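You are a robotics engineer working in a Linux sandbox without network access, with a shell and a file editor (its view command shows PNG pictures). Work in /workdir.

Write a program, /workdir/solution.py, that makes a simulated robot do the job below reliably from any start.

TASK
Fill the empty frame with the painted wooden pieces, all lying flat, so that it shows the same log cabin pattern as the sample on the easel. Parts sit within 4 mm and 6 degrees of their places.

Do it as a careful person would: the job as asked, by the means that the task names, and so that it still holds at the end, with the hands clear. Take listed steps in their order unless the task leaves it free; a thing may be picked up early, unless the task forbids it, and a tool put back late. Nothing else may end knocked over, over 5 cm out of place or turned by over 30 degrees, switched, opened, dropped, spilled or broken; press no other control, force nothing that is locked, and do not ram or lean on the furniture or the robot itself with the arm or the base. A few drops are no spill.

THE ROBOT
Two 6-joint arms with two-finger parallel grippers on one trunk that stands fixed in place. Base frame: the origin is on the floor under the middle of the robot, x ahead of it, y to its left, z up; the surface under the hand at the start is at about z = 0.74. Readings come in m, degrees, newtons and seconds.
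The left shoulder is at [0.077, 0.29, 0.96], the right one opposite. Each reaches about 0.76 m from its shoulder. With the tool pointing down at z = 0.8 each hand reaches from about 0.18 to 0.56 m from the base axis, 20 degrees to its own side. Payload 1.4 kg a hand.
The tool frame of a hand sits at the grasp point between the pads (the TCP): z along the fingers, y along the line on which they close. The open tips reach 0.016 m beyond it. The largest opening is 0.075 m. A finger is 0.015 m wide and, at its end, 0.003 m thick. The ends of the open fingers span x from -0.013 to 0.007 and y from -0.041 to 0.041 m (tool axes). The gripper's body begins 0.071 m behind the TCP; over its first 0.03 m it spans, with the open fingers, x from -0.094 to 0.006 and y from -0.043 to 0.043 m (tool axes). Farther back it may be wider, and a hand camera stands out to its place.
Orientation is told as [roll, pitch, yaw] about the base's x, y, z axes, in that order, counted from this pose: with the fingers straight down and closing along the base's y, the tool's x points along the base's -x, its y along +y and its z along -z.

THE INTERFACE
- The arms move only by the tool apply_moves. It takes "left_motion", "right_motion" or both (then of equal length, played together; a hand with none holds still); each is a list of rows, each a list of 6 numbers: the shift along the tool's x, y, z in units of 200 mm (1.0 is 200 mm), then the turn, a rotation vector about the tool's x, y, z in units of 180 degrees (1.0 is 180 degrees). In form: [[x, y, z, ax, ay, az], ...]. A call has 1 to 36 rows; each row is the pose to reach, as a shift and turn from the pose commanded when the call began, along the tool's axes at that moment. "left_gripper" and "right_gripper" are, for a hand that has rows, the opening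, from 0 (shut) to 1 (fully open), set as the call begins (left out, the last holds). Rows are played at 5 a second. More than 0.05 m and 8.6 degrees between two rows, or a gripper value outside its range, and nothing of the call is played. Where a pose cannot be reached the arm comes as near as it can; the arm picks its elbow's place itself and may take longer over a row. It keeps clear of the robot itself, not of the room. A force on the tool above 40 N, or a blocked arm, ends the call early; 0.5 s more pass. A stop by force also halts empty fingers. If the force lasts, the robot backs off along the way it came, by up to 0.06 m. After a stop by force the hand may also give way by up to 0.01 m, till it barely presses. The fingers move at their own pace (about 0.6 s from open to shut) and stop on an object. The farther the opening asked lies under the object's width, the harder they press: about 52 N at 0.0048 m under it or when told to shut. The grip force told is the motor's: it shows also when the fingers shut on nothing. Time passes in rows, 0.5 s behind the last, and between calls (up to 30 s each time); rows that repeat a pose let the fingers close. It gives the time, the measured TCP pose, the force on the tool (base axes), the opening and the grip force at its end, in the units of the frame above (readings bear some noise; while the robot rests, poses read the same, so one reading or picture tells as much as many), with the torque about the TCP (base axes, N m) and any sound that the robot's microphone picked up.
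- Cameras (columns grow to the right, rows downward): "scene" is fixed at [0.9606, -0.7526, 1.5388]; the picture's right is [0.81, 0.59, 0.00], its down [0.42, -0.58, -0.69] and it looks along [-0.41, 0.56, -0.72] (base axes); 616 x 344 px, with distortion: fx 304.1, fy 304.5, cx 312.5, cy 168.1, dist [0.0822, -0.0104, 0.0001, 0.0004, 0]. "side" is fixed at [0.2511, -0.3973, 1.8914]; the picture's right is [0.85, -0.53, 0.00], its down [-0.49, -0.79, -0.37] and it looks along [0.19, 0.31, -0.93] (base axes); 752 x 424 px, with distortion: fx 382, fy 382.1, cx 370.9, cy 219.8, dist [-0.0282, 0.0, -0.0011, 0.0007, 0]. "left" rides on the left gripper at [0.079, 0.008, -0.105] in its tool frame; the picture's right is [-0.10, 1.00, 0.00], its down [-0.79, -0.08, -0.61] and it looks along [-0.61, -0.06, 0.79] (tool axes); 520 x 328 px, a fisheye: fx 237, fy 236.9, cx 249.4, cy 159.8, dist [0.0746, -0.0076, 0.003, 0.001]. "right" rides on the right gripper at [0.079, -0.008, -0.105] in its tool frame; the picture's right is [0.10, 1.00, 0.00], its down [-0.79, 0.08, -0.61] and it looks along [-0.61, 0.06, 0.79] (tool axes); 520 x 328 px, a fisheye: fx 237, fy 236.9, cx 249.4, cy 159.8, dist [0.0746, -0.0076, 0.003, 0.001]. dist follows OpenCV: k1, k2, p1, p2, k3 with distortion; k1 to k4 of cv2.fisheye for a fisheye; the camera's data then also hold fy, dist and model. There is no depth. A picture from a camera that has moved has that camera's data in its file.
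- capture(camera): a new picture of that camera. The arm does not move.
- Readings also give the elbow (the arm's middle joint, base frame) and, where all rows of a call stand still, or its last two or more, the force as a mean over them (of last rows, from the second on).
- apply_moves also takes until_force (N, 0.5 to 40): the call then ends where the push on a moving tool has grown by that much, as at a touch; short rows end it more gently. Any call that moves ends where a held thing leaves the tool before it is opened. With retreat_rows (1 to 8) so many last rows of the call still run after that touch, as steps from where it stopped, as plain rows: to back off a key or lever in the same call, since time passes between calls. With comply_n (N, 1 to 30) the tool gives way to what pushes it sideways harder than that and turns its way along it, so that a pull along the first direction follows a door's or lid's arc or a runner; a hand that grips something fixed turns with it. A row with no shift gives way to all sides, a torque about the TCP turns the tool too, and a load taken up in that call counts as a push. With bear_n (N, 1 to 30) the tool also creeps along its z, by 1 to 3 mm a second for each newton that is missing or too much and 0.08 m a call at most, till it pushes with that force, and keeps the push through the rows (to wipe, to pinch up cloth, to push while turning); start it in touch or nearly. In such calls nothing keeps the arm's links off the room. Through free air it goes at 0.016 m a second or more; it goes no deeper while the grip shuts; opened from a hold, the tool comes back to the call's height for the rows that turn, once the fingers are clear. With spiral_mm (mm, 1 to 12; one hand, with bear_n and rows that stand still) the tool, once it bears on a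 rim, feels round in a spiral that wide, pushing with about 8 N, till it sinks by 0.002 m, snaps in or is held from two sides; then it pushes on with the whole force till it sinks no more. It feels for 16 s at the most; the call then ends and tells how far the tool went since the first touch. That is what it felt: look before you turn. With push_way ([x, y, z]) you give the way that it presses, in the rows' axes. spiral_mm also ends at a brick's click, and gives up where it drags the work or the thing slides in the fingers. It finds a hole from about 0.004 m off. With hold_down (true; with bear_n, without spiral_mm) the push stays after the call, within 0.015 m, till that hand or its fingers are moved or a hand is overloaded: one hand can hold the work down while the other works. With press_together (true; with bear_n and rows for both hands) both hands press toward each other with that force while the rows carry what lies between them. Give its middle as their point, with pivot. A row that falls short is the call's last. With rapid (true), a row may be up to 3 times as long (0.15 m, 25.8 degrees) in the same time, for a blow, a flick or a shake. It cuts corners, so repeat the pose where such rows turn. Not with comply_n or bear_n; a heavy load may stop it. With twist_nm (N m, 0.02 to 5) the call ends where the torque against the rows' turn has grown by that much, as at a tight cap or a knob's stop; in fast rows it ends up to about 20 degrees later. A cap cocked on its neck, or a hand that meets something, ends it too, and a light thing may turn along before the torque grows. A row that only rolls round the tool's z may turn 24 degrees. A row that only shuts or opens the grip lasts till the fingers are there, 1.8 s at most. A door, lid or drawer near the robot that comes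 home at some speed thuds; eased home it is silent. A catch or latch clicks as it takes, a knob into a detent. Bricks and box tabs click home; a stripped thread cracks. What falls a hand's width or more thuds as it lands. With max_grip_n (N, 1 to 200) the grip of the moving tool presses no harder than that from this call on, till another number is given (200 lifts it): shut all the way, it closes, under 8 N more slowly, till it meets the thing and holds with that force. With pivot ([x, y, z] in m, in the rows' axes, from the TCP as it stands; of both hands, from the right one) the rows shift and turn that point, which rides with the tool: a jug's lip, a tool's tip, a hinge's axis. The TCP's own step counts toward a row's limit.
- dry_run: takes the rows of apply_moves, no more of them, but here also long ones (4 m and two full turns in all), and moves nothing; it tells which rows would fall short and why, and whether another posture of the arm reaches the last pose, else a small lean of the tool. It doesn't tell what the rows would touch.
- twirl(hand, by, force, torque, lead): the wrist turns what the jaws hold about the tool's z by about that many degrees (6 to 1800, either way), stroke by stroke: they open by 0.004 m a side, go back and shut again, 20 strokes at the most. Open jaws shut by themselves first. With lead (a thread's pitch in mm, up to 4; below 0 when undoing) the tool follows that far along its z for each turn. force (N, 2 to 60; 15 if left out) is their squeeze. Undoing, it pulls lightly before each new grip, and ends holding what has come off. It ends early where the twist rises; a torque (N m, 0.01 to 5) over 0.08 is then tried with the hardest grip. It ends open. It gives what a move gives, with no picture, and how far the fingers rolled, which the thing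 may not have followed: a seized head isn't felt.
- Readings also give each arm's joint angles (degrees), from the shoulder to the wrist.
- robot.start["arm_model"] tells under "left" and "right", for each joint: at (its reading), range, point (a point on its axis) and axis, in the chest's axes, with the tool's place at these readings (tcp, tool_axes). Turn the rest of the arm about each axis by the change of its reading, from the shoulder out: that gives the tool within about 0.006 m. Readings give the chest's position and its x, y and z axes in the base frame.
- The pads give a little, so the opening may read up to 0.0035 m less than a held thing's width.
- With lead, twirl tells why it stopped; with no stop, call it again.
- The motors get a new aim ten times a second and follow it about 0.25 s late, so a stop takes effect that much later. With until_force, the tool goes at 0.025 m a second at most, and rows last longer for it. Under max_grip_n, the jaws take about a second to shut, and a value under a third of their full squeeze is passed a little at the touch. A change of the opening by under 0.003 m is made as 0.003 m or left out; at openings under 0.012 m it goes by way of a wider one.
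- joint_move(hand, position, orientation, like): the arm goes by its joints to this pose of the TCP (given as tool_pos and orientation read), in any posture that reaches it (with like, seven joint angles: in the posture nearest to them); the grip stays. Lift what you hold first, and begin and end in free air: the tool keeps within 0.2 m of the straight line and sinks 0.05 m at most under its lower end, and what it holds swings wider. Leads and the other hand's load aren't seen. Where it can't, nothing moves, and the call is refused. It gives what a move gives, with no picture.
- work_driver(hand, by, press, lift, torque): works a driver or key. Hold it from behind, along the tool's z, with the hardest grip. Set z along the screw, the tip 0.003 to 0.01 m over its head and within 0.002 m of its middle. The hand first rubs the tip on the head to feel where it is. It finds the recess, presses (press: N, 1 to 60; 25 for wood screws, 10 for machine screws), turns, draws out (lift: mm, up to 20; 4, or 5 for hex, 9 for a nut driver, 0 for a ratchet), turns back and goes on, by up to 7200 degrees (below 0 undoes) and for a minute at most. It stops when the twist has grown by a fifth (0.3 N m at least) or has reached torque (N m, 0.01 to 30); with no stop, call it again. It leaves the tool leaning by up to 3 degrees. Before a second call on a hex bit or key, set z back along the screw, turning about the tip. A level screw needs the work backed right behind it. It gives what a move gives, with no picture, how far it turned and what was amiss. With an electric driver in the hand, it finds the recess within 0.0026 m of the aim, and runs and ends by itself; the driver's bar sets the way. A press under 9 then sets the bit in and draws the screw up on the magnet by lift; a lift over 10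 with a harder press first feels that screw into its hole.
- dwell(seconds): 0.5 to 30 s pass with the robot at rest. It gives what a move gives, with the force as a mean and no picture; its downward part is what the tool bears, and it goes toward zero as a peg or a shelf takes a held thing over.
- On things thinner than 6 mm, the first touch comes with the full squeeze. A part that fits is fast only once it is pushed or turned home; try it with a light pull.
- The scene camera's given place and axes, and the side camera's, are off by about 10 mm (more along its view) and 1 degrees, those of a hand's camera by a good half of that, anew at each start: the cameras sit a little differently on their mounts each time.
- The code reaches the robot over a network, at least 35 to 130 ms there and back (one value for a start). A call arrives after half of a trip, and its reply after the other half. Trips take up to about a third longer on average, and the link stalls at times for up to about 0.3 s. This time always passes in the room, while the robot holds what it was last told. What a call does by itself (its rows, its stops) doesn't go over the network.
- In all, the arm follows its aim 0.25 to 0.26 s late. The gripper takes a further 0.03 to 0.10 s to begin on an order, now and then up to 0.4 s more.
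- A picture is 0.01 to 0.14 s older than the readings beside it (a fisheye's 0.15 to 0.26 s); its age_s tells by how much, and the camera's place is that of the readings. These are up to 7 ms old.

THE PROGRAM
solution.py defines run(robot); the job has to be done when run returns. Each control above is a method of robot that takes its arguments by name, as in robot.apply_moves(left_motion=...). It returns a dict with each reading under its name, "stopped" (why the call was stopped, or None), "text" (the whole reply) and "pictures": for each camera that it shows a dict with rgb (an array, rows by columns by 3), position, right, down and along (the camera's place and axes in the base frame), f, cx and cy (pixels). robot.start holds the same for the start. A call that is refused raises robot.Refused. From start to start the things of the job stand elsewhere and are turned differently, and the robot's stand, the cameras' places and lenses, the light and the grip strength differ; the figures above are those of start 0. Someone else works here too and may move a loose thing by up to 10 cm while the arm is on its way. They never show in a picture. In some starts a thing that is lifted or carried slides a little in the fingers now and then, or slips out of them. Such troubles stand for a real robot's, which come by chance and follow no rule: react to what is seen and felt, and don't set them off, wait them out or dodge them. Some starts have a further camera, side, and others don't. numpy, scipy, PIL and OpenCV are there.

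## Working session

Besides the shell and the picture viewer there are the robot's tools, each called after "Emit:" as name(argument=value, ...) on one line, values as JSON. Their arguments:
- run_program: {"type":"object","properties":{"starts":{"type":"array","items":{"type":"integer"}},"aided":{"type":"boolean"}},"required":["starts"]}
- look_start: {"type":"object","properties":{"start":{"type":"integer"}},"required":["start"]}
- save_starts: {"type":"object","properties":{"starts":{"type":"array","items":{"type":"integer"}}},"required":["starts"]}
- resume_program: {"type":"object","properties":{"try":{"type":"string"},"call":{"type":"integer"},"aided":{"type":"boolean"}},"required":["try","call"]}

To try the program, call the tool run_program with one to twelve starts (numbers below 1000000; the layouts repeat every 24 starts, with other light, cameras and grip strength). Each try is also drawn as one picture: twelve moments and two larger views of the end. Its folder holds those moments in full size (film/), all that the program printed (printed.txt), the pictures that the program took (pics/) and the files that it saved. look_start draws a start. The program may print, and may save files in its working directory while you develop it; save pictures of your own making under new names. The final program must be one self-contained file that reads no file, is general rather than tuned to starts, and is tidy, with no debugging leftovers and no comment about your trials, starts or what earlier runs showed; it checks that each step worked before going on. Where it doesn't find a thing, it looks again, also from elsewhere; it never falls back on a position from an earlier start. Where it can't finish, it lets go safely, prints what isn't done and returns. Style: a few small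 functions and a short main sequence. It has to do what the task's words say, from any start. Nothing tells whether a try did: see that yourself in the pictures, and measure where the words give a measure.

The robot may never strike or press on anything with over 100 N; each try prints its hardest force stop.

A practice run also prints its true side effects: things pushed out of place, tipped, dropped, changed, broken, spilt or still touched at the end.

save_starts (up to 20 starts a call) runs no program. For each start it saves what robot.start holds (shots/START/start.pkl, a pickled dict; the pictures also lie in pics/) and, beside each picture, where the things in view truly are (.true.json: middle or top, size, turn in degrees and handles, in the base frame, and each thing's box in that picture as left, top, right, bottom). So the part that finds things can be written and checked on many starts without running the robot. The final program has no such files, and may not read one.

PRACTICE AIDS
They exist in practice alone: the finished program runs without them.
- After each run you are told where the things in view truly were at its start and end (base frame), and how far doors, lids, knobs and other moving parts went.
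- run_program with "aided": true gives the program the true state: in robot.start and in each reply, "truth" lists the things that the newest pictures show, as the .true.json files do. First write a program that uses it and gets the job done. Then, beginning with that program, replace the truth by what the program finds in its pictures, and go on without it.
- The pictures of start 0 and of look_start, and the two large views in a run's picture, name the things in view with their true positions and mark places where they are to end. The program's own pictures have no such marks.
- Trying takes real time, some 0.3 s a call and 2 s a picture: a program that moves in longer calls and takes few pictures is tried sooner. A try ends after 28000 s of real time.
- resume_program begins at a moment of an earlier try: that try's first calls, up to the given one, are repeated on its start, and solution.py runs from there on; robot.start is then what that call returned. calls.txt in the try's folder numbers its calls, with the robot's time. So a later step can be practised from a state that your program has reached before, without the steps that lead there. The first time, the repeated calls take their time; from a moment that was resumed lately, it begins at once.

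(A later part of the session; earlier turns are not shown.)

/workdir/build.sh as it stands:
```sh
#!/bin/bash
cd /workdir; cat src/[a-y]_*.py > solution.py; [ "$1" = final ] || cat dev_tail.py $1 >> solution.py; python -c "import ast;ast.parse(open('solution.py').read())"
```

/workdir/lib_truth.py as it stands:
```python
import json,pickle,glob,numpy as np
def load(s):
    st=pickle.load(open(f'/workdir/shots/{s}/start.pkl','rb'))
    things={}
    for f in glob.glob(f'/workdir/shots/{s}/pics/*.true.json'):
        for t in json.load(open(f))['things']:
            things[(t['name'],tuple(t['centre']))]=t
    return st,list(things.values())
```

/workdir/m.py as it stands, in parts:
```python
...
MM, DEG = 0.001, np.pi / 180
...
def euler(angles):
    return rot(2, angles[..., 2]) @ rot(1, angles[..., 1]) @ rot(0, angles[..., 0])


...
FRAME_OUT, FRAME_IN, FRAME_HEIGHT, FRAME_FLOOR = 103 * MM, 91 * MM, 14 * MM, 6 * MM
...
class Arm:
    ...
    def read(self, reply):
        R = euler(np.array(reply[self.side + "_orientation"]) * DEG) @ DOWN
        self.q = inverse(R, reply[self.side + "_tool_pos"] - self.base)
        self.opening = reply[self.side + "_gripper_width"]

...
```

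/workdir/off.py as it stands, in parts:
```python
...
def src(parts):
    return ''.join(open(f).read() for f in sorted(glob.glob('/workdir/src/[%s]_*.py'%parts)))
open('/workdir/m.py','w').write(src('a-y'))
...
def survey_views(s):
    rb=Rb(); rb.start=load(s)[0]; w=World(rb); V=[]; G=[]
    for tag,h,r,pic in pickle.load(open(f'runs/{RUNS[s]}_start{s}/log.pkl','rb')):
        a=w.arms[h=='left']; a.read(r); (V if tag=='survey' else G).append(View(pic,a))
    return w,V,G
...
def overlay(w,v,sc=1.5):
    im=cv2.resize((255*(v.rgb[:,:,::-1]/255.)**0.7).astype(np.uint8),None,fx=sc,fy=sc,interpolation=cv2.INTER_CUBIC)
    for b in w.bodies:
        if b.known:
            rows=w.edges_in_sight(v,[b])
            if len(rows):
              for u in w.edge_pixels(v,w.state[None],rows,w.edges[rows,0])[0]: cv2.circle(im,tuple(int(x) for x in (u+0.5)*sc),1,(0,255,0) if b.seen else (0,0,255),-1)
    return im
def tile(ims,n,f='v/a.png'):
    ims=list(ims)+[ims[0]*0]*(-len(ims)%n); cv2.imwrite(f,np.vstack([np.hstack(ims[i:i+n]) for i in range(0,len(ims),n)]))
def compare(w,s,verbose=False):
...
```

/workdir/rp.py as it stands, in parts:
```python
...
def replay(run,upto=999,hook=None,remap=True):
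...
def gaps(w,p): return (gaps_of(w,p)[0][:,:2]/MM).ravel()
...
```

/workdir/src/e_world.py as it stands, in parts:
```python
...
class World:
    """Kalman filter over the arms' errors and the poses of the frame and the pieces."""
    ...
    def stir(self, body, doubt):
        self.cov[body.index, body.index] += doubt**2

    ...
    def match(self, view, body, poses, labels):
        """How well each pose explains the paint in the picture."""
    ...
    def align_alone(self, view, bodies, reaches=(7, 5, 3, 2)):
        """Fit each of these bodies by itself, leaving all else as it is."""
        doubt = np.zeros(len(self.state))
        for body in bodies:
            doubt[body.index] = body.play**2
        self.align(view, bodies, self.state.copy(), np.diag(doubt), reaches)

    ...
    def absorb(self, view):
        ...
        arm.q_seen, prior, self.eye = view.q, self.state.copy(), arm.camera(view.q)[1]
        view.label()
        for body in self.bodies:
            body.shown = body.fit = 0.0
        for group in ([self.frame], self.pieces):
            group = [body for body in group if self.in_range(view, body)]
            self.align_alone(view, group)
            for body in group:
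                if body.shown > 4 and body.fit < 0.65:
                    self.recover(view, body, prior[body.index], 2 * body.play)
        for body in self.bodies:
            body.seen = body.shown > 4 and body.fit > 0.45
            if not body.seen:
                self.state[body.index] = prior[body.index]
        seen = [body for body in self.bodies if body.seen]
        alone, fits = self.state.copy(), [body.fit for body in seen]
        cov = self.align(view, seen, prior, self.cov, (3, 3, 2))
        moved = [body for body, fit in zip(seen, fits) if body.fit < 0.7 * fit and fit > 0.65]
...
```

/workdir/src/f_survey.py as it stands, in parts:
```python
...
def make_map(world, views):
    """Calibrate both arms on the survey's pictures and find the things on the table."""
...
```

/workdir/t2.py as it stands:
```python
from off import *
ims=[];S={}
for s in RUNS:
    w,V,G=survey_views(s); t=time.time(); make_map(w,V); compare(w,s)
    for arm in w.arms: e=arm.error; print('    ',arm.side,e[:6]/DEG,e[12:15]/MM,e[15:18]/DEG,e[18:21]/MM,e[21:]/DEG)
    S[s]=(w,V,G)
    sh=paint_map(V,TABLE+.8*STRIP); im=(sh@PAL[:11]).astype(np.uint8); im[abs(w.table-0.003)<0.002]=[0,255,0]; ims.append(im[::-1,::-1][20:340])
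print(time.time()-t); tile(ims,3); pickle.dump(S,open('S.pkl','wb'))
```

View /workdir/v/a.png

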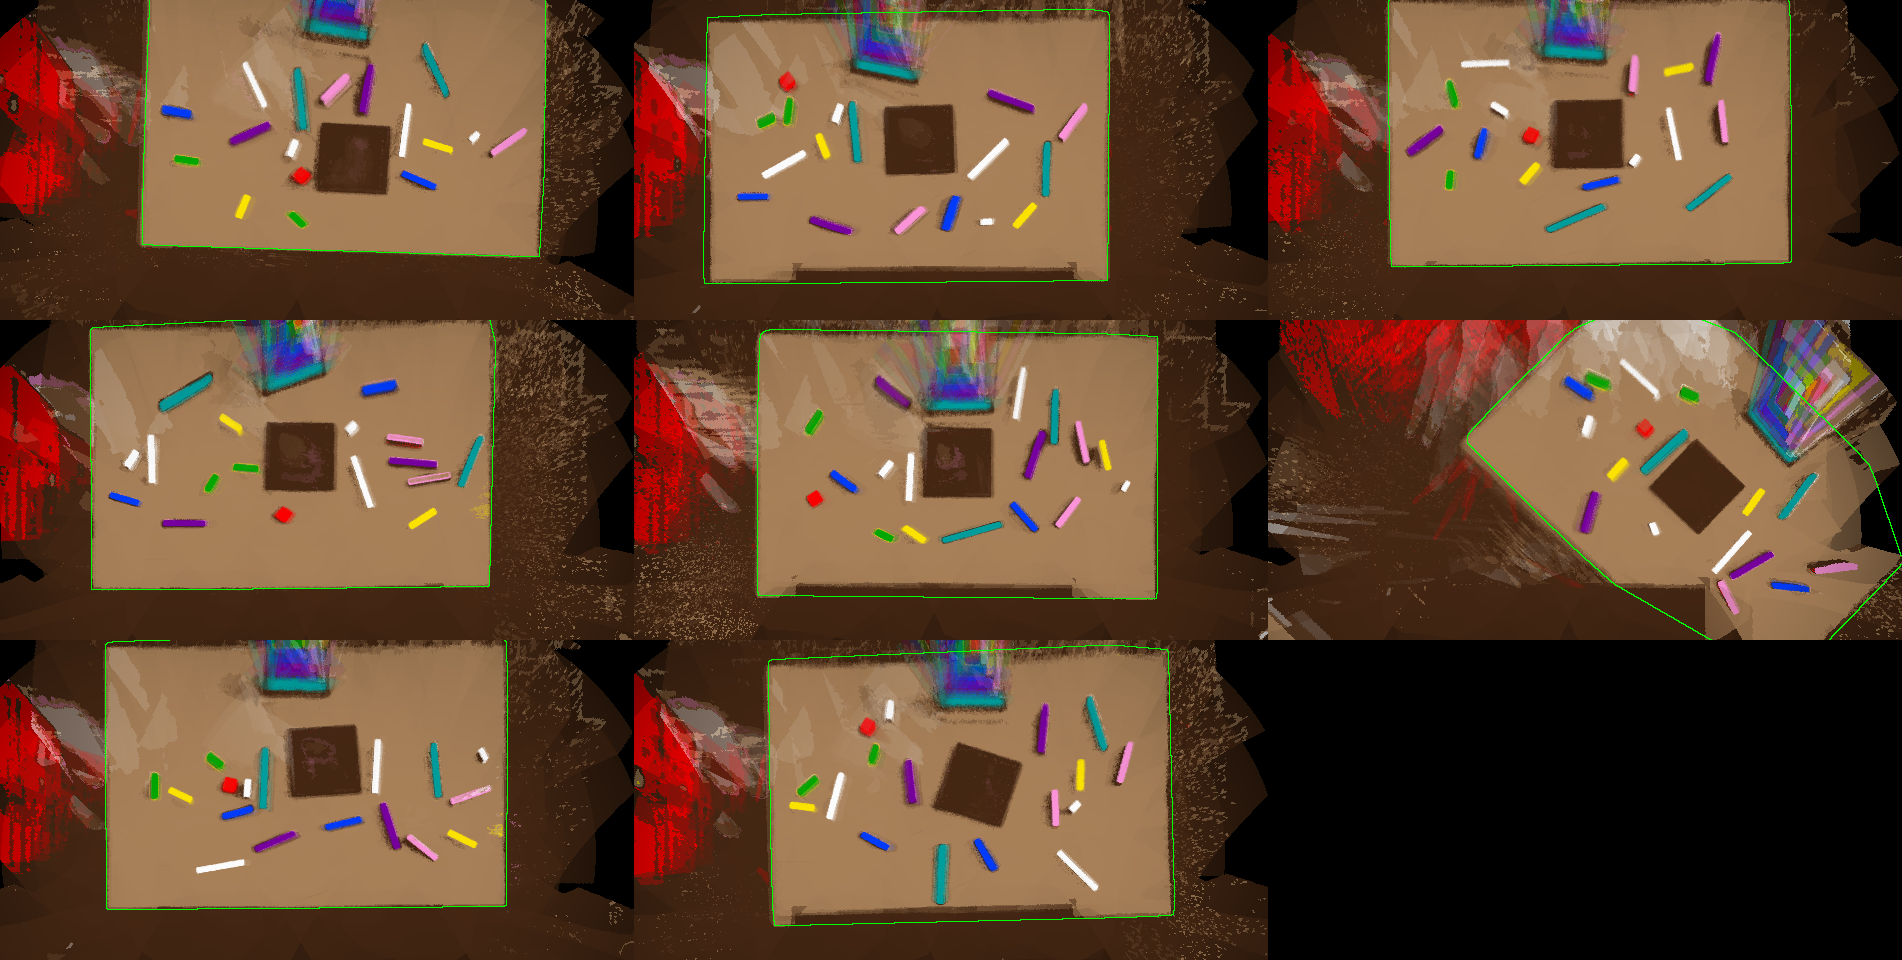

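```bash
cd /workdir && cat > t8.py <<'E'
from off import *
oa=World.absorb
def ab(w,v):
    p=w.state[w.frame.index].copy(); oa(w,v); f=w.frame
    if f.shown>0 and VERB: print(v.arm.side[0],p[:2]/MM,'->',w.state[f.index[:2]]/MM,'%.1f fit %.2f shown %.0f'%(w.state[f.index[5]]/DEG,f.fit,f.shown))
    if f.shown>20 and len(ims)<6: ims.append(overlay(w,v,1.2))
World.absorb=ab
VERB=1; ims=[]
w,V,G=survey_views(0); make_map(w,V); compare(w,0); tile(ims,3)
E
python t8.py
```

```text
l [ 464. -160.] -> [ 466.2  -154.52] -3.2 fit 0.70 shown 11
l [ 465.91 -154.67] -> [ 465.83 -154.89] -3.2 fit 0.59 shown 22
r [ 465.7  -154.98] -> [ 466.   -157.42] -3.2 fit 0.90 shown 22
r [ 466.   -157.42] -> [ 465.9  -157.77] -3.2 fit 0.93 shown 34
r [ 465.9  -157.77] -> [ 465.66 -157.48] -3.3 fit 0.93 shown 21
r [ 465.66 -157.48] -> [ 464.99 -159.28] -3.0 fit 0.87 shown 26
r [ 464.99 -159.28] -> [ 465.11 -159.5 ] -2.9 fit 0.91 shown 40
r [ 465.11 -159.5 ] -> [ 465.13 -159.6 ] -2.9 fit 0.91 shown 31
r [ 465.13 -159.6 ] -> [ 465.14 -159.65] -2.9 fit 0.83 shown 29
r [ 465.14 -159.65] -> [ 465.11 -159.75] -2.9 fit 0.89 shown 36
l [ 465.13 -159.54] -> [ 465.45 -153.68] -3.4 fit 0.72 shown 11
l [ 464.37 -153.08] -> [ 464.02 -153.08] -3.5 fit 0.59 shown 21
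r [ 463.95 -153.16] -> [ 465.43 -150.9 ] -3.1 fit 0.84 shown 21
r [ 465.43 -150.9 ] -> [ 466.37 -150.84] -3.1 fit 0.72 shown 33
r [ 466.37 -150.84] -> [ 466.32 -150.71] -3.1 fit 0.81 shown 20
r [ 466.32 -150.71] -> [ 466.23 -150.74] -3.1 fit 0.67 shown 27
r [ 466.23 -150.74] -> [ 466.23 -150.7 ] -3.1 fit 0.70 shown 40
r [ 466.23 -150.7 ] -> [ 466.25 -150.77] -3.1 fit 0.74 shown 31
r [ 466.25 -150.77] -> [ 466.24 -150.79] -3.1 fit 0.72 shown 28
r [ 466.24 -150.79] -> [ 466.3  -150.65] -3.1 fit 0.74 shown 37
0 missing [] [] shift [-14.35 -13.06] rot -1.95 err med 0.7 max 11.7 frame 11.7 yaw rms 0.32 scale 0.0025 sample [ 0.85 -0.11  0.85] [-8. 60.]
```

View /workdir/v/a.png

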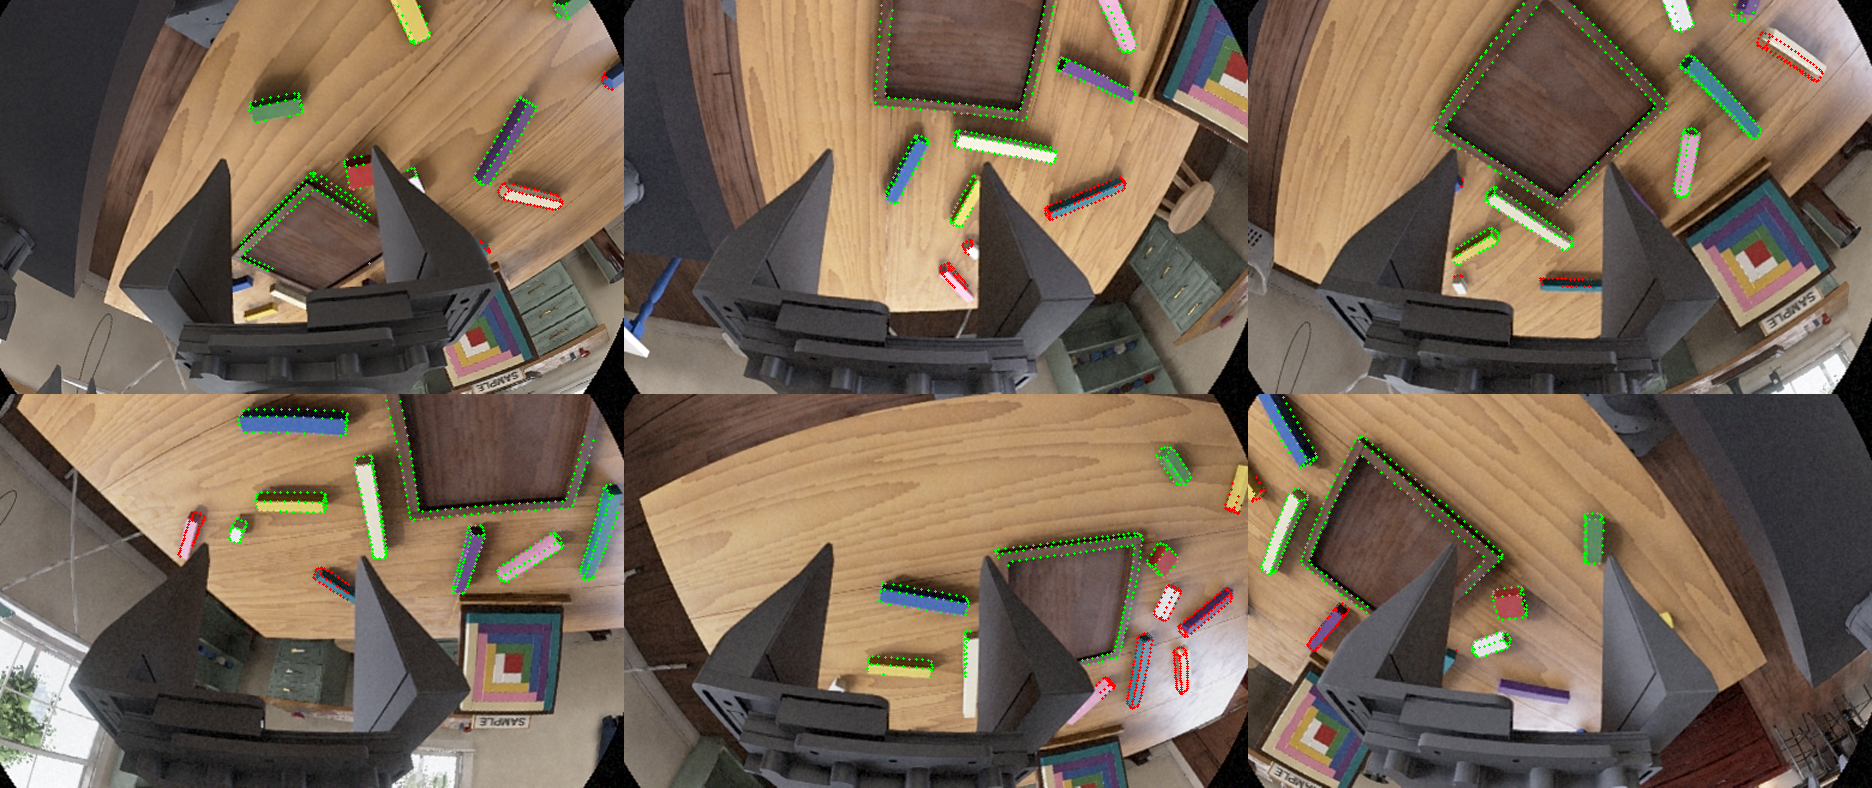

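```bash
cd /workdir && cat > ed.py <<'E'
def sub(f,a,b):
    f=[x for x in __import__('glob').glob('/workdir/src/'+f+'_*.py')][0]
    s=open(f).read(); assert s.count(a)==1,(f,a,s.count(a)); open(f,'w').write(s.replace(a,b))
def fn(f,name,new):
    """replace a whole def"""
    import re
    f=[x for x in __import__('glob').glob('/workdir/src/'+f+'_*.py')][0]
    L=open(f).read().split('\n'); i=[k for k,l in enumerate(L) if re.match(r'\s*def '+name+r'\(',l)]; assert len(i)==1,(name,i); i=i[0]
    ind=len(L[i])-len(L[i].lstrip()); j=i+1
    while j<len(L) and (not L[j].strip() or len(L[j])-len(L[j].lstrip())>ind): j+=1
    while not L[j-1].strip(): j-=1
    if not new:
        while j<len(L) and not L[j].strip(): j+=1
    open(f,'w').write('\n'.join(L[:i]+(new.strip('\n').split('\n') if new else [])+L[j:]))
E
python - <<'E'
from ed import *
fn('e','recover','''
    def recover(self, view, body, mean):
        """Try a pose found by the paint, and the frame a wall's width off; keep what the edges bear out best."""
        pose = self.state[body.index]
        guess, score = self.guess(view, body, mean, 2 * body.play)
        trials, best = [guess] * int(score > 0.3), (body.fit + 0.08, body.fit, body.shown, pose)
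        if body is self.frame and body.shown > 18:
            trials += [pose + np.r_[turn @ X, 0, 0, 0] * (FRAME_OUT - FRAME_IN) for turn in euler(pose[3:]) @ body.flips]
        for trial in trials:
            self.state[body.index] = trial
            self.align_alone(view, [body], (4, 3, 2))
            if body.fit > best[0]:
                best = body.fit, body.fit, body.shown, self.state[body.index]
        _, body.fit, body.shown, self.state[body.index] = best
        self.stir(body, abs(best[3] - pose))
''')
sub('e','''                if body.shown > 4 and body.fit < 0.65:
                    self.recover(view, body, prior[body.index], 2 * body.play)''','''                if body.shown > 4 and body.fit < (0.8 if body is self.frame else 0.65):
                    self.recover(view, body, prior[body.index])''')
E
python t2.py | grep -v "^  "; python rp.py 016_start3 016_start4 016_start21
```

```text
0 missing [] [] shift [-14.04 -14.79] rot -1.89 err med 0.9 max 3.1 frame 0.0 yaw rms 0.34 scale 0.0039 sample [ 0.85 -0.11  0.85] [-8. 60.]
2 missing [] [] shift [-9.11  0.8 ] rot 0.21 err med 0.6 max 1.0 frame 0.7 yaw rms 0.58 scale 0.0008 sample [0.74 0.14 0.85] [-7. 57.]
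6 missing [] [] shift [-2.97  5.53] rot 0.38 err med 1.2 max 3.8 frame 0.3 yaw rms 0.52 scale 0.0030 sample [ 0.79 -0.02  0.85] [-4. 60.]
9 missing [] [] shift [-15.28   1.09] rot 0.39 err med 0.9 max 2.4 frame 0.3 yaw rms 0.39 scale 0.0030 sample [0.78 0.03 0.85] [19. 61.]
13 missing [] [] shift [ 4.  -0.5] rot -0.38 err med 0.7 max 3.2 frame 0.7 yaw rms 0.48 scale 0.0026 sample [ 0.7  -0.08  0.84] [ 2. 59.]
15 missing [] [] shift [3.56 5.38] rot 0.47 err med 1.0 max 9.4 frame 1.0 yaw rms 0.76 scale -0.0032 sample [ 0.59 -0.62  0.85] [-52.  61.]
20 missing [] [] shift [-13.99   2.26] rot 0.35 err med 1.3 max 2.5 frame 0.4 yaw rms 0.34 scale 0.0041 sample [0.81 0.01 0.85] [-2. 60.]
23 missing [] [] shift [-7.43 12.7 ] rot 1.67 err med 1.2 max 2.7 frame 0.1 yaw rms 2.06 scale 0.0022 sample [ 0.77 -0.12  0.85] [-3. 58.]
7.740851879119873
016_start3 frame fit [0.55 0.64 0.77]
  l6 teal 180 [ 0.2 -0.6  0.2 -1. ] f0.86 s17 end [ 0.3 -0.2  0.3 -0.3]
  l12 cream 144 [-0.1  1.  -0.4  1. ] f0.92 s11 end [-0.7 -0.2 -1.2 -0.2]
  l18 purple 144 [-0.5  0.9 -0.5 -0.2] f0.79 s9 end [ 0.4 -0.3  0.4  0.2]
  l24 pink 108 [ 3.6 -0.9  1.8 -0.8] f0.85 s17 end [-1.6 -0.3 -1.7 -0.3]
  l30 blue 108 [0.5 3.3 0.5 3.2] f0.63 s16 end [401.  -24.4 401.1 -26.2]
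  l36 yellow 72 [ 0.7  2.6 -0.2  2.6] f0.76 s16 end [ 0.6 -0.3 -0.  -0.3]
  l42 green 72 [-0.1 -0.9 -0.1 -0.8] f0.89 s16 end [-0.9 -0.6 -0.9 -0.5]
  l48 white 36 [-0.3 -0.9 -0.4 -0.9] f0.75 s13 end [-0.3 -1.1 -0.2 -1.1]
  l56 white 54 [-0.4 -1.7 -0.4 -0.3] f0.71 s15 end [ 0.1 -0.9  0.1 -0.4]
  l62 green 54 [ 0.1 -0.4  0.2 -0.4] f0.89 s8 end [-0.3  0.4  0.1  0.4]
  l68 yellow 90 [2.6 2.7 2.6 2.5] f0.77 s17 end [ 0.1  0.1  0.1 -0.5]
  l74 blue 90 [1.3 0.3 1.2 0.3] f0.68 s17 end [-0.2  0.3  0.1  0.3]
  l80 pink 126 [-0.   0.8 -0.   0.8] f0.72 s14 end [-0.5  0.3 -0.5 -0.5]
  l86 purple 126 [0.5 1.5 0.1 1.5] f0.84 s14 end [-0.1  0.4  0.7  0.4]
  l92 cream 162 [0.5 0.5 0.5 1.3] f0.77 s14 end [0.5 0.4 0.5 1.1]
  l98 teal 162 [ 0.5 -4.2  0.4 -4.2] f0.80 s9 end [ 0.5 -4.2  0.4 -4.2]
016_start4 frame fit [0.61 0.76 0.84]
  l6 teal 180 [ 0.5 -0.8  0.5 -0.4] f0.81 s16 end [0.3 0.2 0.3 0.4]
  l22 pink 108 [ 1.1  0.8 -1.9  0.9] f0.82 s14 end [-2.  -0.2 -4.2 -0.2]
  l28 blue 108 [-2.5 -0.  -2.5  0.2] f0.86 s17 end [-2.6 -0.4 -2.6 -2.1]
  l34 yellow 72 [-1.8 -1.3 -1.8 -1.3] f0.81 s16 end [-2.1 -1.3 -2.4 -1.3]
  l45 white 36 [-2.3 -4.1 -2.1 -4.1] f0.71 s14 end [-2.3 -3.9 -1.9 -3.9]
  l51 red 36 [-0.3  0.2 -0.3  1.2] f0.68 s15 end [-0.2  0.3 -0.2  1.5]
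016_start21 frame fit [0.66 0.71 0.81]
  l6 teal 180 [0.5 0.2 0.5 0.6] f0.91 s12 end [0.  0.1 0.  0.2]
  l17 cream 144 [-0. -0. -0. -0.] f0.44 s16 end [-0.5  0.  -0.5  0. ]
  l23 purple 144 [ 2.1 -0.5  2.1  0.9] f0.59 s17 end [ 1.  -0.1  1.   0.3]
  l29 pink 108 [ 0.8  1.6 -0.   1.6] f0.91 s13 end [-0.8 -0.  -0.7 -0. ]
  l35 blue 108 [-0.  -0.3 -0.   0.8] f0.80 s16 end [-1.1 -0.2 -1.1 -0.4]
  l43 green 72 [0.9 0.1 0.9 0.4] f0.80 s16 end [ 0.2 -0.4  0.2 -0.2]
  l49 white 36 [-0.1 -0.4 -0.1 -0.4] f0.71 s14 end [-0.  -0.4 -0.  -0.4]
  l55 red 36 [ 0.3 -0.4  0.3 -0. ] f0.75 s15 end [ 0.  -0.5  0.  -0.2]
  l62 green 54 [0.2 0.  0.7 0. ] f0.89 s8 end [ 0.4 -0.5  0.8 -0.5]
  l68 yellow 90 [-0.4  0.3 -0.4 -0.3] f0.75 s15 end [ -2.    4.2   2.1 -22.5]
  l74 blue 90 [1.3 0.5 1.  0.5] f0.91 s10 end [ 0.  -0.3  0.2 -0.3]
  l80 pink 126 [-0.   4.8  0.   0.7] f0.71 s14 end [-0.3  3.9 -0.3  1.9]
  l86 purple 126 [0.6 1.1 0.6 1.1] f0.79 s12 end [0.2 1.2 0.5 1.2]
  l92 cream 162 [3.1 2.3 3.1 0.5] f0.81 s15 end [ 2.7  1.5  2.7 -0.2]
  l98 teal 162 [ 3.6 -2.5  1.5 -2.4] f0.67 s17 end [ 3.6 -2.5  1.5 -2.4]
```

```bash
cd /workdir && cat > t8.py <<'E'
from rp import *
for run,name in (('016_start3','blue piece of 108'),('016_start21','yellow piece of 90')):
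    last=[None]
    def hook(w,v,n,new):
        p=[p for p in w.pieces if str(p).startswith(name)][0]
        g=gaps(w,p)
        if last[0] is not None and abs(g-last[0]).max()>2 and n>29: print(run,n,p.parent is w.frame,p.known,g,'fit %.2f shown %.0f'%(p.fit,p.shown),p in new, p.play/MM); ims.append(overlay(w,v,1.2))
        last[0]=g
    ims=[] if run.endswith('3') else ims
    replay(run,hook=hook)
tile(ims[-9:],3)
E
python t8.py
```

```text
016_start3 30 True True [0.49 3.31 0.49 3.25] fit 0.63 shown 16 True [ 4.    4.    0.1   1.75  1.75 69.81]
016_start3 31 False False [396.28 -28.55 396.28 -29.38] fit 0.00 shown 0 False [ 4.    4.    0.1   1.75  1.75 69.81]
016_start3 56 False False [396.43 -25.15 396.44 -26.97] fit 0.00 shown 0 False [ 4.    4.    0.1   1.75  1.75 69.81]
016_start3 68 False False [397.95 -18.58 397.98 -21.39] fit 0.00 shown 0 False [ 4.    4.    0.1   1.75  1.75 69.81]
016_start3 74 False False [398.28 -22.26 398.3  -24.01] fit 0.00 shown 0 False [ 4.    4.    0.1   1.75  1.75 69.81]
016_start3 87 False False [396.94 -19.75 396.97 -22.29] fit 0.00 shown 0 False [ 4.    4.    0.1   1.75  1.75 69.81]
016_start3 98 False False [401.05 -24.4  401.06 -26.18] fit 0.00 shown 0 False [ 4.    4.    0.1   1.75  1.75 69.81]
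016_start21 62 False True [147.25 149.   195.59 228.77] fit 0.47 shown 1 False [ 4.    4.    0.1   1.75  1.75 69.81]
016_start21 66 False True [4.65 2.65 4.68 3.89] fit 0.72 shown 11 False [ 3.    0.3   1.5   8.73 34.91  5.24]
016_start21 68 True True [-0.37  0.32 -0.37 -0.25] fit 0.75 shown 15 True [ 4.    4.    0.1   1.75  1.75 69.81]
016_start21 80 True True [ -1.54   4.35   2.37 -21.9 ] fit 0.90 shown 12 False [ 4.    4.    0.1   1.75  1.75 69.81]
```

```bash
cd /workdir && cat > t8.py <<'E'
from rp import *
ims=[]
def hook(w,v,n,new):
    if n in (78,79,80,86): ims.append(overlay(w,v,2)[:480,200:900])
replay('016_start21',86,hook=hook)
tile(ims,2)
E
python t8.py
```

```text
(no output)
```

View /workdir/v/a.png

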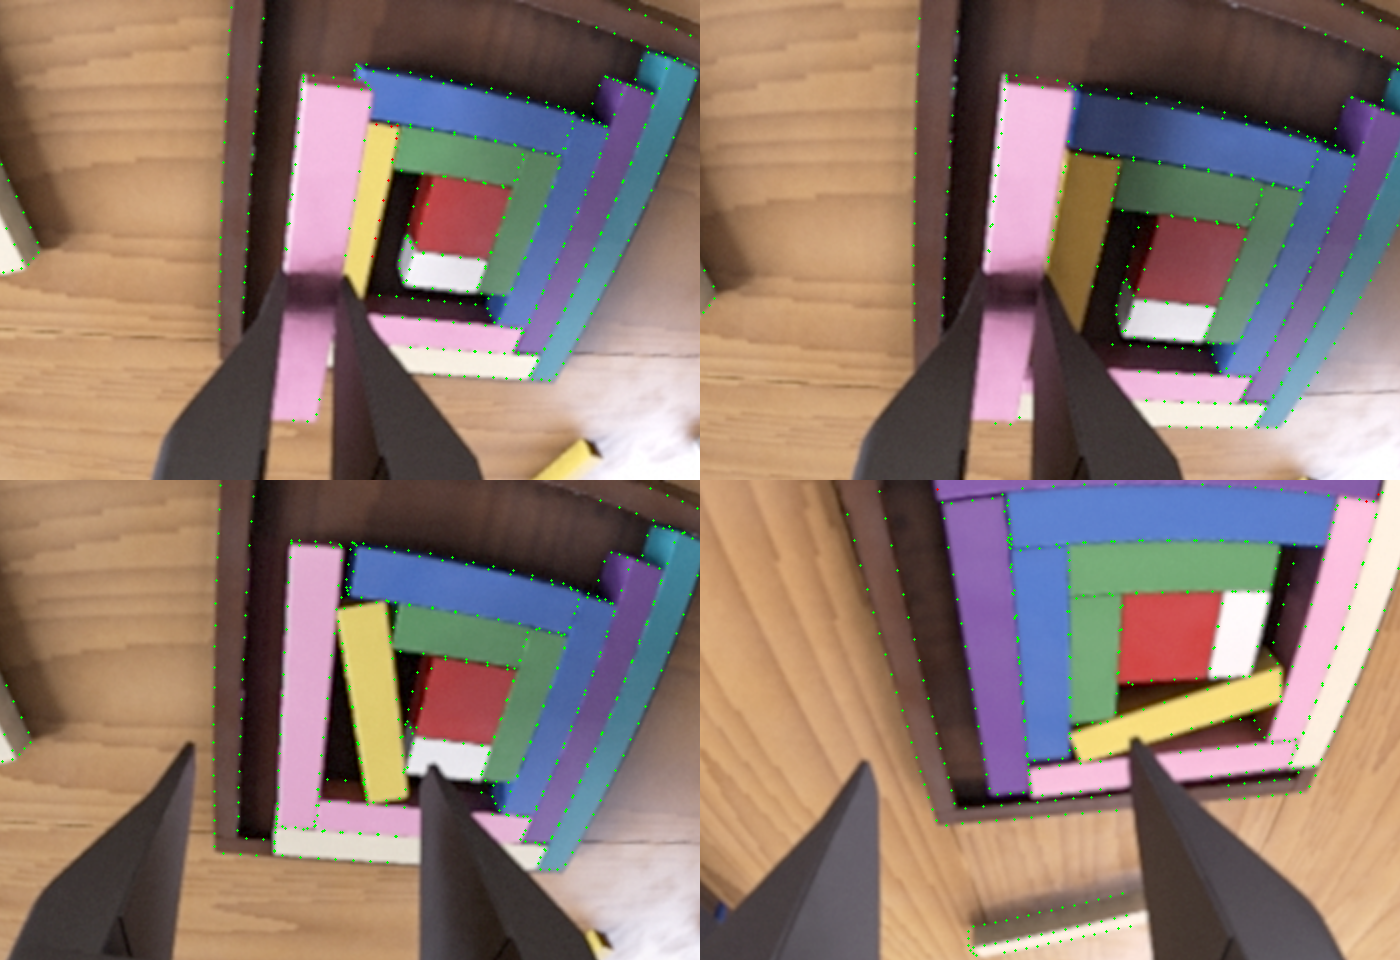

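```bash
cd /workdir && ./build.sh && python mock.py 0 5
```

```text
0 t791 cpu3 cre144:~RS pin108:~S yel72:RS gre72:RS tea162:~S
5 t701 cpu3 pin108:~S gre72:dS red36:~S whi54:~S cre162:~S
```

Emit:
run_program(starts=[3,4,0,5,1,21])

```text
start 3: the program ran to its end; ended at 821 s after 548 calls; force stops 0; side effects: none; picture: runs/017_start3/film.png
truly, at the start (base frame, m): empty frame middle [0.381, -0.044, 0.747], turned -92.0 degrees; red wooden square middle [0.671, 0.177, 0.749], turned 91.0 degrees; white wooden strip middle [0.446, -0.353, 0.749], turned -56.0 degrees; white wooden strip middle [0.557, -0.144, 0.749], turned 26.0 degrees; green wooden strip middle [0.395, 0.431, 0.749], turned -94.0 degrees; green wooden strip middle [0.488, 0.407, 0.749], turned -27.0 degrees; yellow wooden strip middle [0.376, 0.138, 0.749], turned 57.0 degrees; yellow wooden strip middle [0.693, -0.266, 0.749], turned 30.0 degrees; blue wooden strip middle [0.528, 0.321, 0.749], turned 37.0 degrees; blue wooden strip middle [0.456, -0.262, 0.749], turned -177.0 degrees; pink wooden strip middle [0.687, -0.178, 0.749], turned 178.0 degrees; pink wooden strip middle [0.461, -0.521, 0.749], turned 22.0 degrees; purple wooden strip middle [0.511, 0.213, 0.749], turned -15.0 degrees; purple wooden strip middle [0.328, -0.27, 0.749], turned -60.0 degrees; cream wooden strip middle [0.319, 0.253, 0.749], turned 144.0 degrees; cream wooden strip middle [0.475, -0.2, 0.749], turned -8.0 degrees
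truly, at the end (base frame, m): empty frame middle [0.381, -0.043, 0.747], turned -92.0 degrees; red wooden square middle [0.383, -0.042, 0.755], turned 88.0 degrees; white wooden strip middle [0.41, -0.042, 0.755], turned 88.0 degrees; white wooden strip middle [0.391, -0.069, 0.755], turned -2.0 degrees; green wooden strip middle [0.355, -0.05, 0.755], turned 88.0 degrees; green wooden strip middle [0.384, -0.015, 0.755], turned -2.0 degrees; yellow wooden strip middle [0.428, -0.043, 0.755], turned -92.0 degrees; yellow wooden strip middle [0.39, -0.087, 0.755], turned -2.0 degrees; blue wooden strip middle [0.336, -0.049, 0.755], turned -92.0 degrees; blue wooden strip middle [0.383, 0.003, 0.755], turned 178.0 degrees; pink wooden strip middle [0.446, -0.043, 0.755], turned -92.0 degrees; pink wooden strip middle [0.388, -0.105, 0.755], turned -2.0 degrees; purple wooden strip middle [0.318, -0.049, 0.755], turned -92.0 degrees; purple wooden strip middle [0.384, 0.021, 0.755], turned -2.0 degrees; cream wooden strip middle [0.463, -0.044, 0.755], turned 88.0 degrees; cream wooden strip middle [0.39, -0.123, 0.759], turned -2.0 degrees
Not done: the cream piece of 162 mm

start 4: the program ran to its end; ended at 297 s after 210 calls; force stops 0; side effects: none; picture: runs/017_start4/film.png
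truly, at the start (base frame, m): empty frame middle [0.498, -0.141, 0.747], turned -88.0 degrees; red wooden square middle [0.572, 0.018, 0.749], turned -40.0 degrees; white wooden strip middle [0.258, -0.439, 0.749], turned 97.0 degrees; white wooden strip middle [0.567, 0.255, 0.749], turned 77.0 degrees; green wooden strip middle [0.247, 0.014, 0.749], turned 112.0 degrees; green wooden strip middle [0.465, 0.313, 0.749], turned 109.0 degrees; yellow wooden strip middle [0.415, 0.09, 0.749], turned 90.0 degrees; yellow wooden strip middle [0.397, -0.492, 0.749], turned -33.0 degrees; blue wooden strip middle [0.446, 0.229, 0.749], turned -175.0 degrees; blue wooden strip middle [0.334, -0.338, 0.749], turned 167.0 degrees; pink wooden strip middle [0.455, -0.306, 0.749], turned -31.0 degrees; pink wooden strip middle [0.556, -0.597, 0.749], turned -86.0 degrees; purple wooden strip middle [0.562, 0.131, 0.749], turned -180.0 degrees; purple wooden strip middle [0.606, -0.457, 0.749], turned 139.0 degrees; cream wooden strip middle [0.346, 0.324, 0.749], turned -24.0 degrees; cream wooden strip middle [0.611, -0.32, 0.749], turned 168.0 degrees
truly, at the end (base frame, m): empty frame middle [0.499, -0.141, 0.747], turned -88.0 degrees; red wooden square middle [0.572, 0.018, 0.749], turned -40.0 degrees; white wooden strip middle [0.258, -0.439, 0.749], turned 97.0 degrees; white wooden strip middle [0.567, 0.255, 0.749], turned 77.0 degrees; green wooden strip middle [0.247, 0.014, 0.749], turned 112.0 degrees; green wooden strip middle [0.465, 0.313, 0.749], turned 109.0 degrees; yellow wooden strip middle [0.415, 0.09, 0.749], turned 90.0 degrees; yellow wooden strip middle [0.397, -0.492, 0.749], turned -33.0 degrees; blue wooden strip middle [0.446, 0.229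, 0.749], turned -175.0 degrees; blue wooden strip middle [0.334, -0.338, 0.749], turned 167.0 degrees; pink wooden strip middle [0.455, -0.306, 0.749], turned -31.0 degrees; pink wooden strip middle [0.556, -0.597, 0.749], turned -86.0 degrees; purple wooden strip middle [0.562, 0.131, 0.749], turned -180.0 degrees; purple wooden strip middle [0.606, -0.457, 0.749], turned 139.0 degrees; cream wooden strip middle [0.346, 0.324, 0.749], turned -24.0 degrees; cream wooden strip middle [0.611, -0.32, 0.749], turned 168.0 degrees
Not done: the teal piece of 180 mm

start 0: the program ran to its end; ended at 946 s after 647 calls; force stops 0; side effects: none; picture: runs/017_start0/film.png
truly, at the start (base frame, m): empty frame middle [0.483, -0.151, 0.747], turned 179.0 degrees; red wooden square middle [0.427, 0.007, 0.749], turned -127.0 degrees; white wooden strip middle [0.558, -0.508, 0.749], turned -44.0 degrees; white wooden strip middle [0.505, 0.035, 0.749], turned -19.0 degrees; green wooden strip middle [0.294, 0.014, 0.749], turned 48.0 degrees; green wooden strip middle [0.46, 0.349, 0.749], turned -97.0 degrees; yellow wooden strip middle [0.327, 0.178, 0.749], turned -20.0 degrees; yellow wooden strip middle [0.526, -0.399, 0.749], turned -106.0 degrees; blue wooden strip middle [0.605, 0.385, 0.749], turned 80.0 degrees; blue wooden strip middle [0.424, -0.347, 0.749], turned 69.0 degrees; pink wooden strip middle [0.691, -0.086, 0.749], turned -43.0 degrees; pink wooden strip middle [0.547, -0.611, 0.749], turned 128.0 degrees; purple wooden strip middle [0.548, 0.163, 0.749], turned 116.0 degrees; purple wooden strip middle [0.692, -0.181, 0.749], turned -9.0 degrees; cream wooden strip middle [0.69, 0.155, 0.749], turned -153.0 degrees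; cream wooden strip middle [0.57, -0.3, 0.749], turned -6.0 degrees
truly, at the end (base frame, m): empty frame middle [0.484, -0.147, 0.747], turned 178.0 degrees; red wooden square middle [0.486, -0.146, 0.755], turned -92.0 degrees; white wooden strip middle [0.513, -0.146, 0.755], turned 88.0 degrees; white wooden strip middle [0.494, -0.173, 0.755], turned -2.0 degrees; green wooden strip middle [0.459, -0.154, 0.755], turned 88.0 degrees; green wooden strip middle [0.487, -0.119, 0.755], turned -2.0 degrees; yellow wooden strip middle [0.531, -0.147, 0.755], turned -92.0 degrees; yellow wooden strip middle [0.493, -0.191, 0.755], turned 178.0 degrees; blue wooden strip middle [0.44, -0.154, 0.755], turned -92.0 degrees; blue wooden strip middle [0.487, -0.101, 0.755], turned -2.0 degrees; pink wooden strip middle [0.548, -0.148, 0.755], turned 88.0 degrees; pink wooden strip middle [0.492, -0.209, 0.755], turned 178.0 degrees; purple wooden strip middle [0.422, -0.153, 0.755], turned 88.0 degrees; purple wooden strip middle [0.486, -0.083, 0.755], turned -2.0 degrees; cream wooden strip middle [0.566, -0.149, 0.755], turned -92.0 degrees; cream wooden strip middle [0.493, -0.227, 0.759], turned -2.0 degrees
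Not done: the cream piece of 162 mm

start 5: the program ran to its end; ended at 1012 s after 664 calls; force stops 0; side effects: none; picture: runs/017_start5/film.png
truly, at the start (base frame, m): empty frame middle [0.409, 0.043, 0.747], turned -176.0 degrees; red wooden square middle [0.613, 0.128, 0.749], turned -108.0 degrees; white wooden strip middle [0.379, -0.2, 0.749], turned -74.0 degrees; white wooden strip middle [0.64, 0.353, 0.749], turned 76.0 degrees; green wooden strip middle [0.562, 0.277, 0.749], turned -144.0 degrees; green wooden strip middle [0.734, 0.381, 0.749], turned 171.0 degrees; yellow wooden strip middle [0.401, 0.308, 0.749], turned 55.0 degrees; yellow wooden strip middle [0.466, -0.248, 0.749], turned 151.0 degrees; blue wooden strip middle [0.296, 0.489, 0.749], turned -170.0 degrees; blue wooden strip middle [0.418, -0.49, 0.749], turned -140.0 degrees; pink wooden strip middle [0.719, -0.267, 0.749], turned -123.0 degrees; pink wooden strip middle [0.43, -0.41, 0.749], turned 3.0 degrees; purple wooden strip middle [0.494, 0.307, 0.749], turned -84.0 degrees; purple wooden strip middle [0.547, -0.158, 0.749], turned -152.0 degrees; cream wooden strip middle [0.311, 0.3, 0.749], turned 92.0 degrees; cream wooden strip middle [0.626, 0.002, 0.749], turned 106.0 degrees
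truly, at the end (base frame, m): empty frame middle [0.409, 0.044, 0.747], turned -176.0 degrees; red wooden square middle [0.41, 0.046, 0.755], turned -176.0 degrees; white wooden strip middle [0.437, 0.048, 0.755], turned -86.0 degrees; white wooden strip middle [0.421, 0.019, 0.755], turned -176.0 degrees; green wooden strip middle [0.383, 0.035, 0.755], turned 95.0 degrees; green wooden strip middle [0.408, 0.072, 0.755], turned -176.0 degrees; yellow wooden strip middle [0.455, 0.049, 0.755], turned -86.0 degrees; yellow wooden strip middle [0.422, 0.001, 0.755], turned -176.0 degrees; blue wooden strip middle [0.366, 0.033, 0.755], turned 95.0 degrees; blue wooden strip middle [0.406, 0.09, 0.755], turned -176.0 degrees; pink wooden strip middle [0.473, 0.05, 0.755], turned -86.0 degrees; pink wooden strip middle [0.423, -0.017, 0.755], turned 4.0 degrees; purple wooden strip middle [0.347, 0.032, 0.755], turned 94.0 degrees; purple wooden strip middle [0.405, 0.108, 0.755], turned -176.0 degrees; cream wooden strip middle [0.49, 0.051, 0.755], turned -86.0 degrees; cream wooden strip middle [0.424, -0.035, 0.755], turned -176.0 degrees

start 1: the program ran to its end; ended at 323 s after 227 calls; force stops 0; side effects: none; picture: runs/017_start1/film.png
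truly, at the start (base frame, m): empty frame middle [0.569, -0.139, 0.747], turned 11.0 degrees; red wooden square middle [0.31, 0.06, 0.749], turned -125.0 degrees; white wooden strip middle [0.322, -0.182, 0.749], turned -141.0 degrees; white wooden strip middle [0.566, 0.069, 0.749], turned -141.0 degrees; green wooden strip middle [0.313, 0.2, 0.749], turned -22.0 degrees; green wooden strip middle [0.499, 0.038, 0.749], turned -98.0 degrees; yellow wooden strip middle [0.372, 0.119, 0.749], turned -83.0 degrees; yellow wooden strip middle [0.449, -0.612, 0.749], turned -85.0 degrees; blue wooden strip middle [0.375, -0.052, 0.749], turned -119.0 degrees; blue wooden strip middle [0.665, -0.357, 0.749], turned 155.0 degrees; pink wooden strip middle [0.33, -0.3, 0.749], turned -69.0 degrees; pink wooden strip middle [0.323, -0.503, 0.749], turned 113.0 degrees; purple wooden strip middle [0.507, 0.351, 0.749], turned -57.0 degrees; purple wooden strip middle [0.476, -0.434, 0.749], turned 0.0 degrees; cream wooden strip middle [0.506, 0.193, 0.749], turned 138.0 degrees; cream wooden strip middle [0.464, -0.334, 0.749], turned 35.0 degrees
truly, at the end (base frame, m): empty frame middle [0.569, -0.139, 0.747], turned 11.0 degrees; red wooden square middle [0.31, 0.06, 0.749], turned -125.0 degrees; white wooden strip middle [0.322, -0.182, 0.749], turned -141.0 degrees; white wooden strip middle [0.566, 0.069, 0.749], turned -141.0 degrees; green wooden strip middle [0.313, 0.2, 0.749], turned -22.0 degrees; green wooden strip middle [0.499, 0.038, 0.749], turned -98.0 degrees; yellow wooden strip middle [0.372, 0.119, 0.749], turned -83.0 degrees; yellow wooden strip middle [0.449, -0.612, 0.749], turned -85.0 degrees; blue wooden strip middle [0.375, -0.052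, 0.749], turned -119.0 degrees; blue wooden strip middle [0.665, -0.357, 0.749], turned 155.0 degrees; pink wooden strip middle [0.33, -0.3, 0.749], turned -69.0 degrees; pink wooden strip middle [0.323, -0.503, 0.749], turned 113.0 degrees; purple wooden strip middle [0.507, 0.351, 0.749], turned -57.0 degrees; purple wooden strip middle [0.476, -0.434, 0.749], turned 0.0 degrees; cream wooden strip middle [0.506, 0.193, 0.749], turned 138.0 degrees; cream wooden strip middle [0.464, -0.334, 0.749], turned 35.0 degrees
Not done: the teal piece of 180 mm

start 21: the program ran to its end; ended at 882 s after 623 calls; force stops 0; side effects: none; picture: runs/017_start21/film.png
truly, at the start (base frame, m): empty frame middle [0.405, -0.079, 0.747], turned -3.0 degrees; red wooden square middle [0.601, -0.176, 0.749], turned 118.0 degrees; white wooden strip middle [0.459, -0.227, 0.749], turned 157.0 degrees; white wooden strip middle [0.532, 0.177, 0.749], turned -64.0 degrees; green wooden strip middle [0.57, 0.384, 0.749], turned 160.0 degrees; green wooden strip middle [0.543, 0.273, 0.749], turned -169.0 degrees; yellow wooden strip middle [0.62, 0.072, 0.749], turned 160.0 degrees; yellow wooden strip middle [0.235, -0.301, 0.749], turned -65.0 degrees; blue wooden strip middle [0.657, 0.194, 0.749], turned -1.0 degrees; blue wooden strip middle [0.623, -0.331, 0.749], turned -76.0 degrees; pink wooden strip middle [0.451, -0.373, 0.749], turned 10.0 degrees; pink wooden strip middle [0.297, -0.612, 0.749], turned -159.0 degrees; purple wooden strip middle [0.361, 0.122, 0.749], turned 70.0 degrees; purple wooden strip middle [0.484, -0.447, 0.749], turned 9.0 degrees; cream wooden strip middle [0.324, 0.37, 0.749], turned -154.0 degrees; cream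 wooden strip middle [0.367, -0.309, 0.749], turned 13.0 degrees
truly, at the end (base frame, m): empty frame middle [0.407, -0.077, 0.747], turned -3.0 degrees; red wooden square middle [0.408, -0.076, 0.755], turned 87.0 degrees; white wooden strip middle [0.436, -0.077, 0.755], turned -92.0 degrees; white wooden strip middle [0.416, -0.103, 0.755], turned -3.0 degrees; green wooden strip middle [0.381, -0.083, 0.755], turned 87.0 degrees; green wooden strip middle [0.409, -0.049, 0.755], turned 177.0 degrees; yellow wooden strip middle [0.453, -0.078, 0.755], turned 87.0 degrees; yellow wooden strip middle [0.415, -0.121, 0.755], turned -3.0 degrees; blue wooden strip middle [0.363, -0.083, 0.755], turned -92.0 degrees; blue wooden strip middle [0.411, -0.031, 0.755], turned -3.0 degrees; pink wooden strip middle [0.471, -0.079, 0.755], turned 87.0 degrees; pink wooden strip middle [0.414, -0.139, 0.755], turned 178.0 degrees; purple wooden strip middle [0.345, -0.082, 0.755], turned 87.0 degrees; purple wooden strip middle [0.411, -0.013, 0.755], turned -3.0 degrees; cream wooden strip middle [0.489, -0.08, 0.755], turned 87.0 degrees; cream wooden strip middle [0.414, -0.158, 0.759], turned -2.0 degrees
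Not done: the cream piece of 162 mm
```

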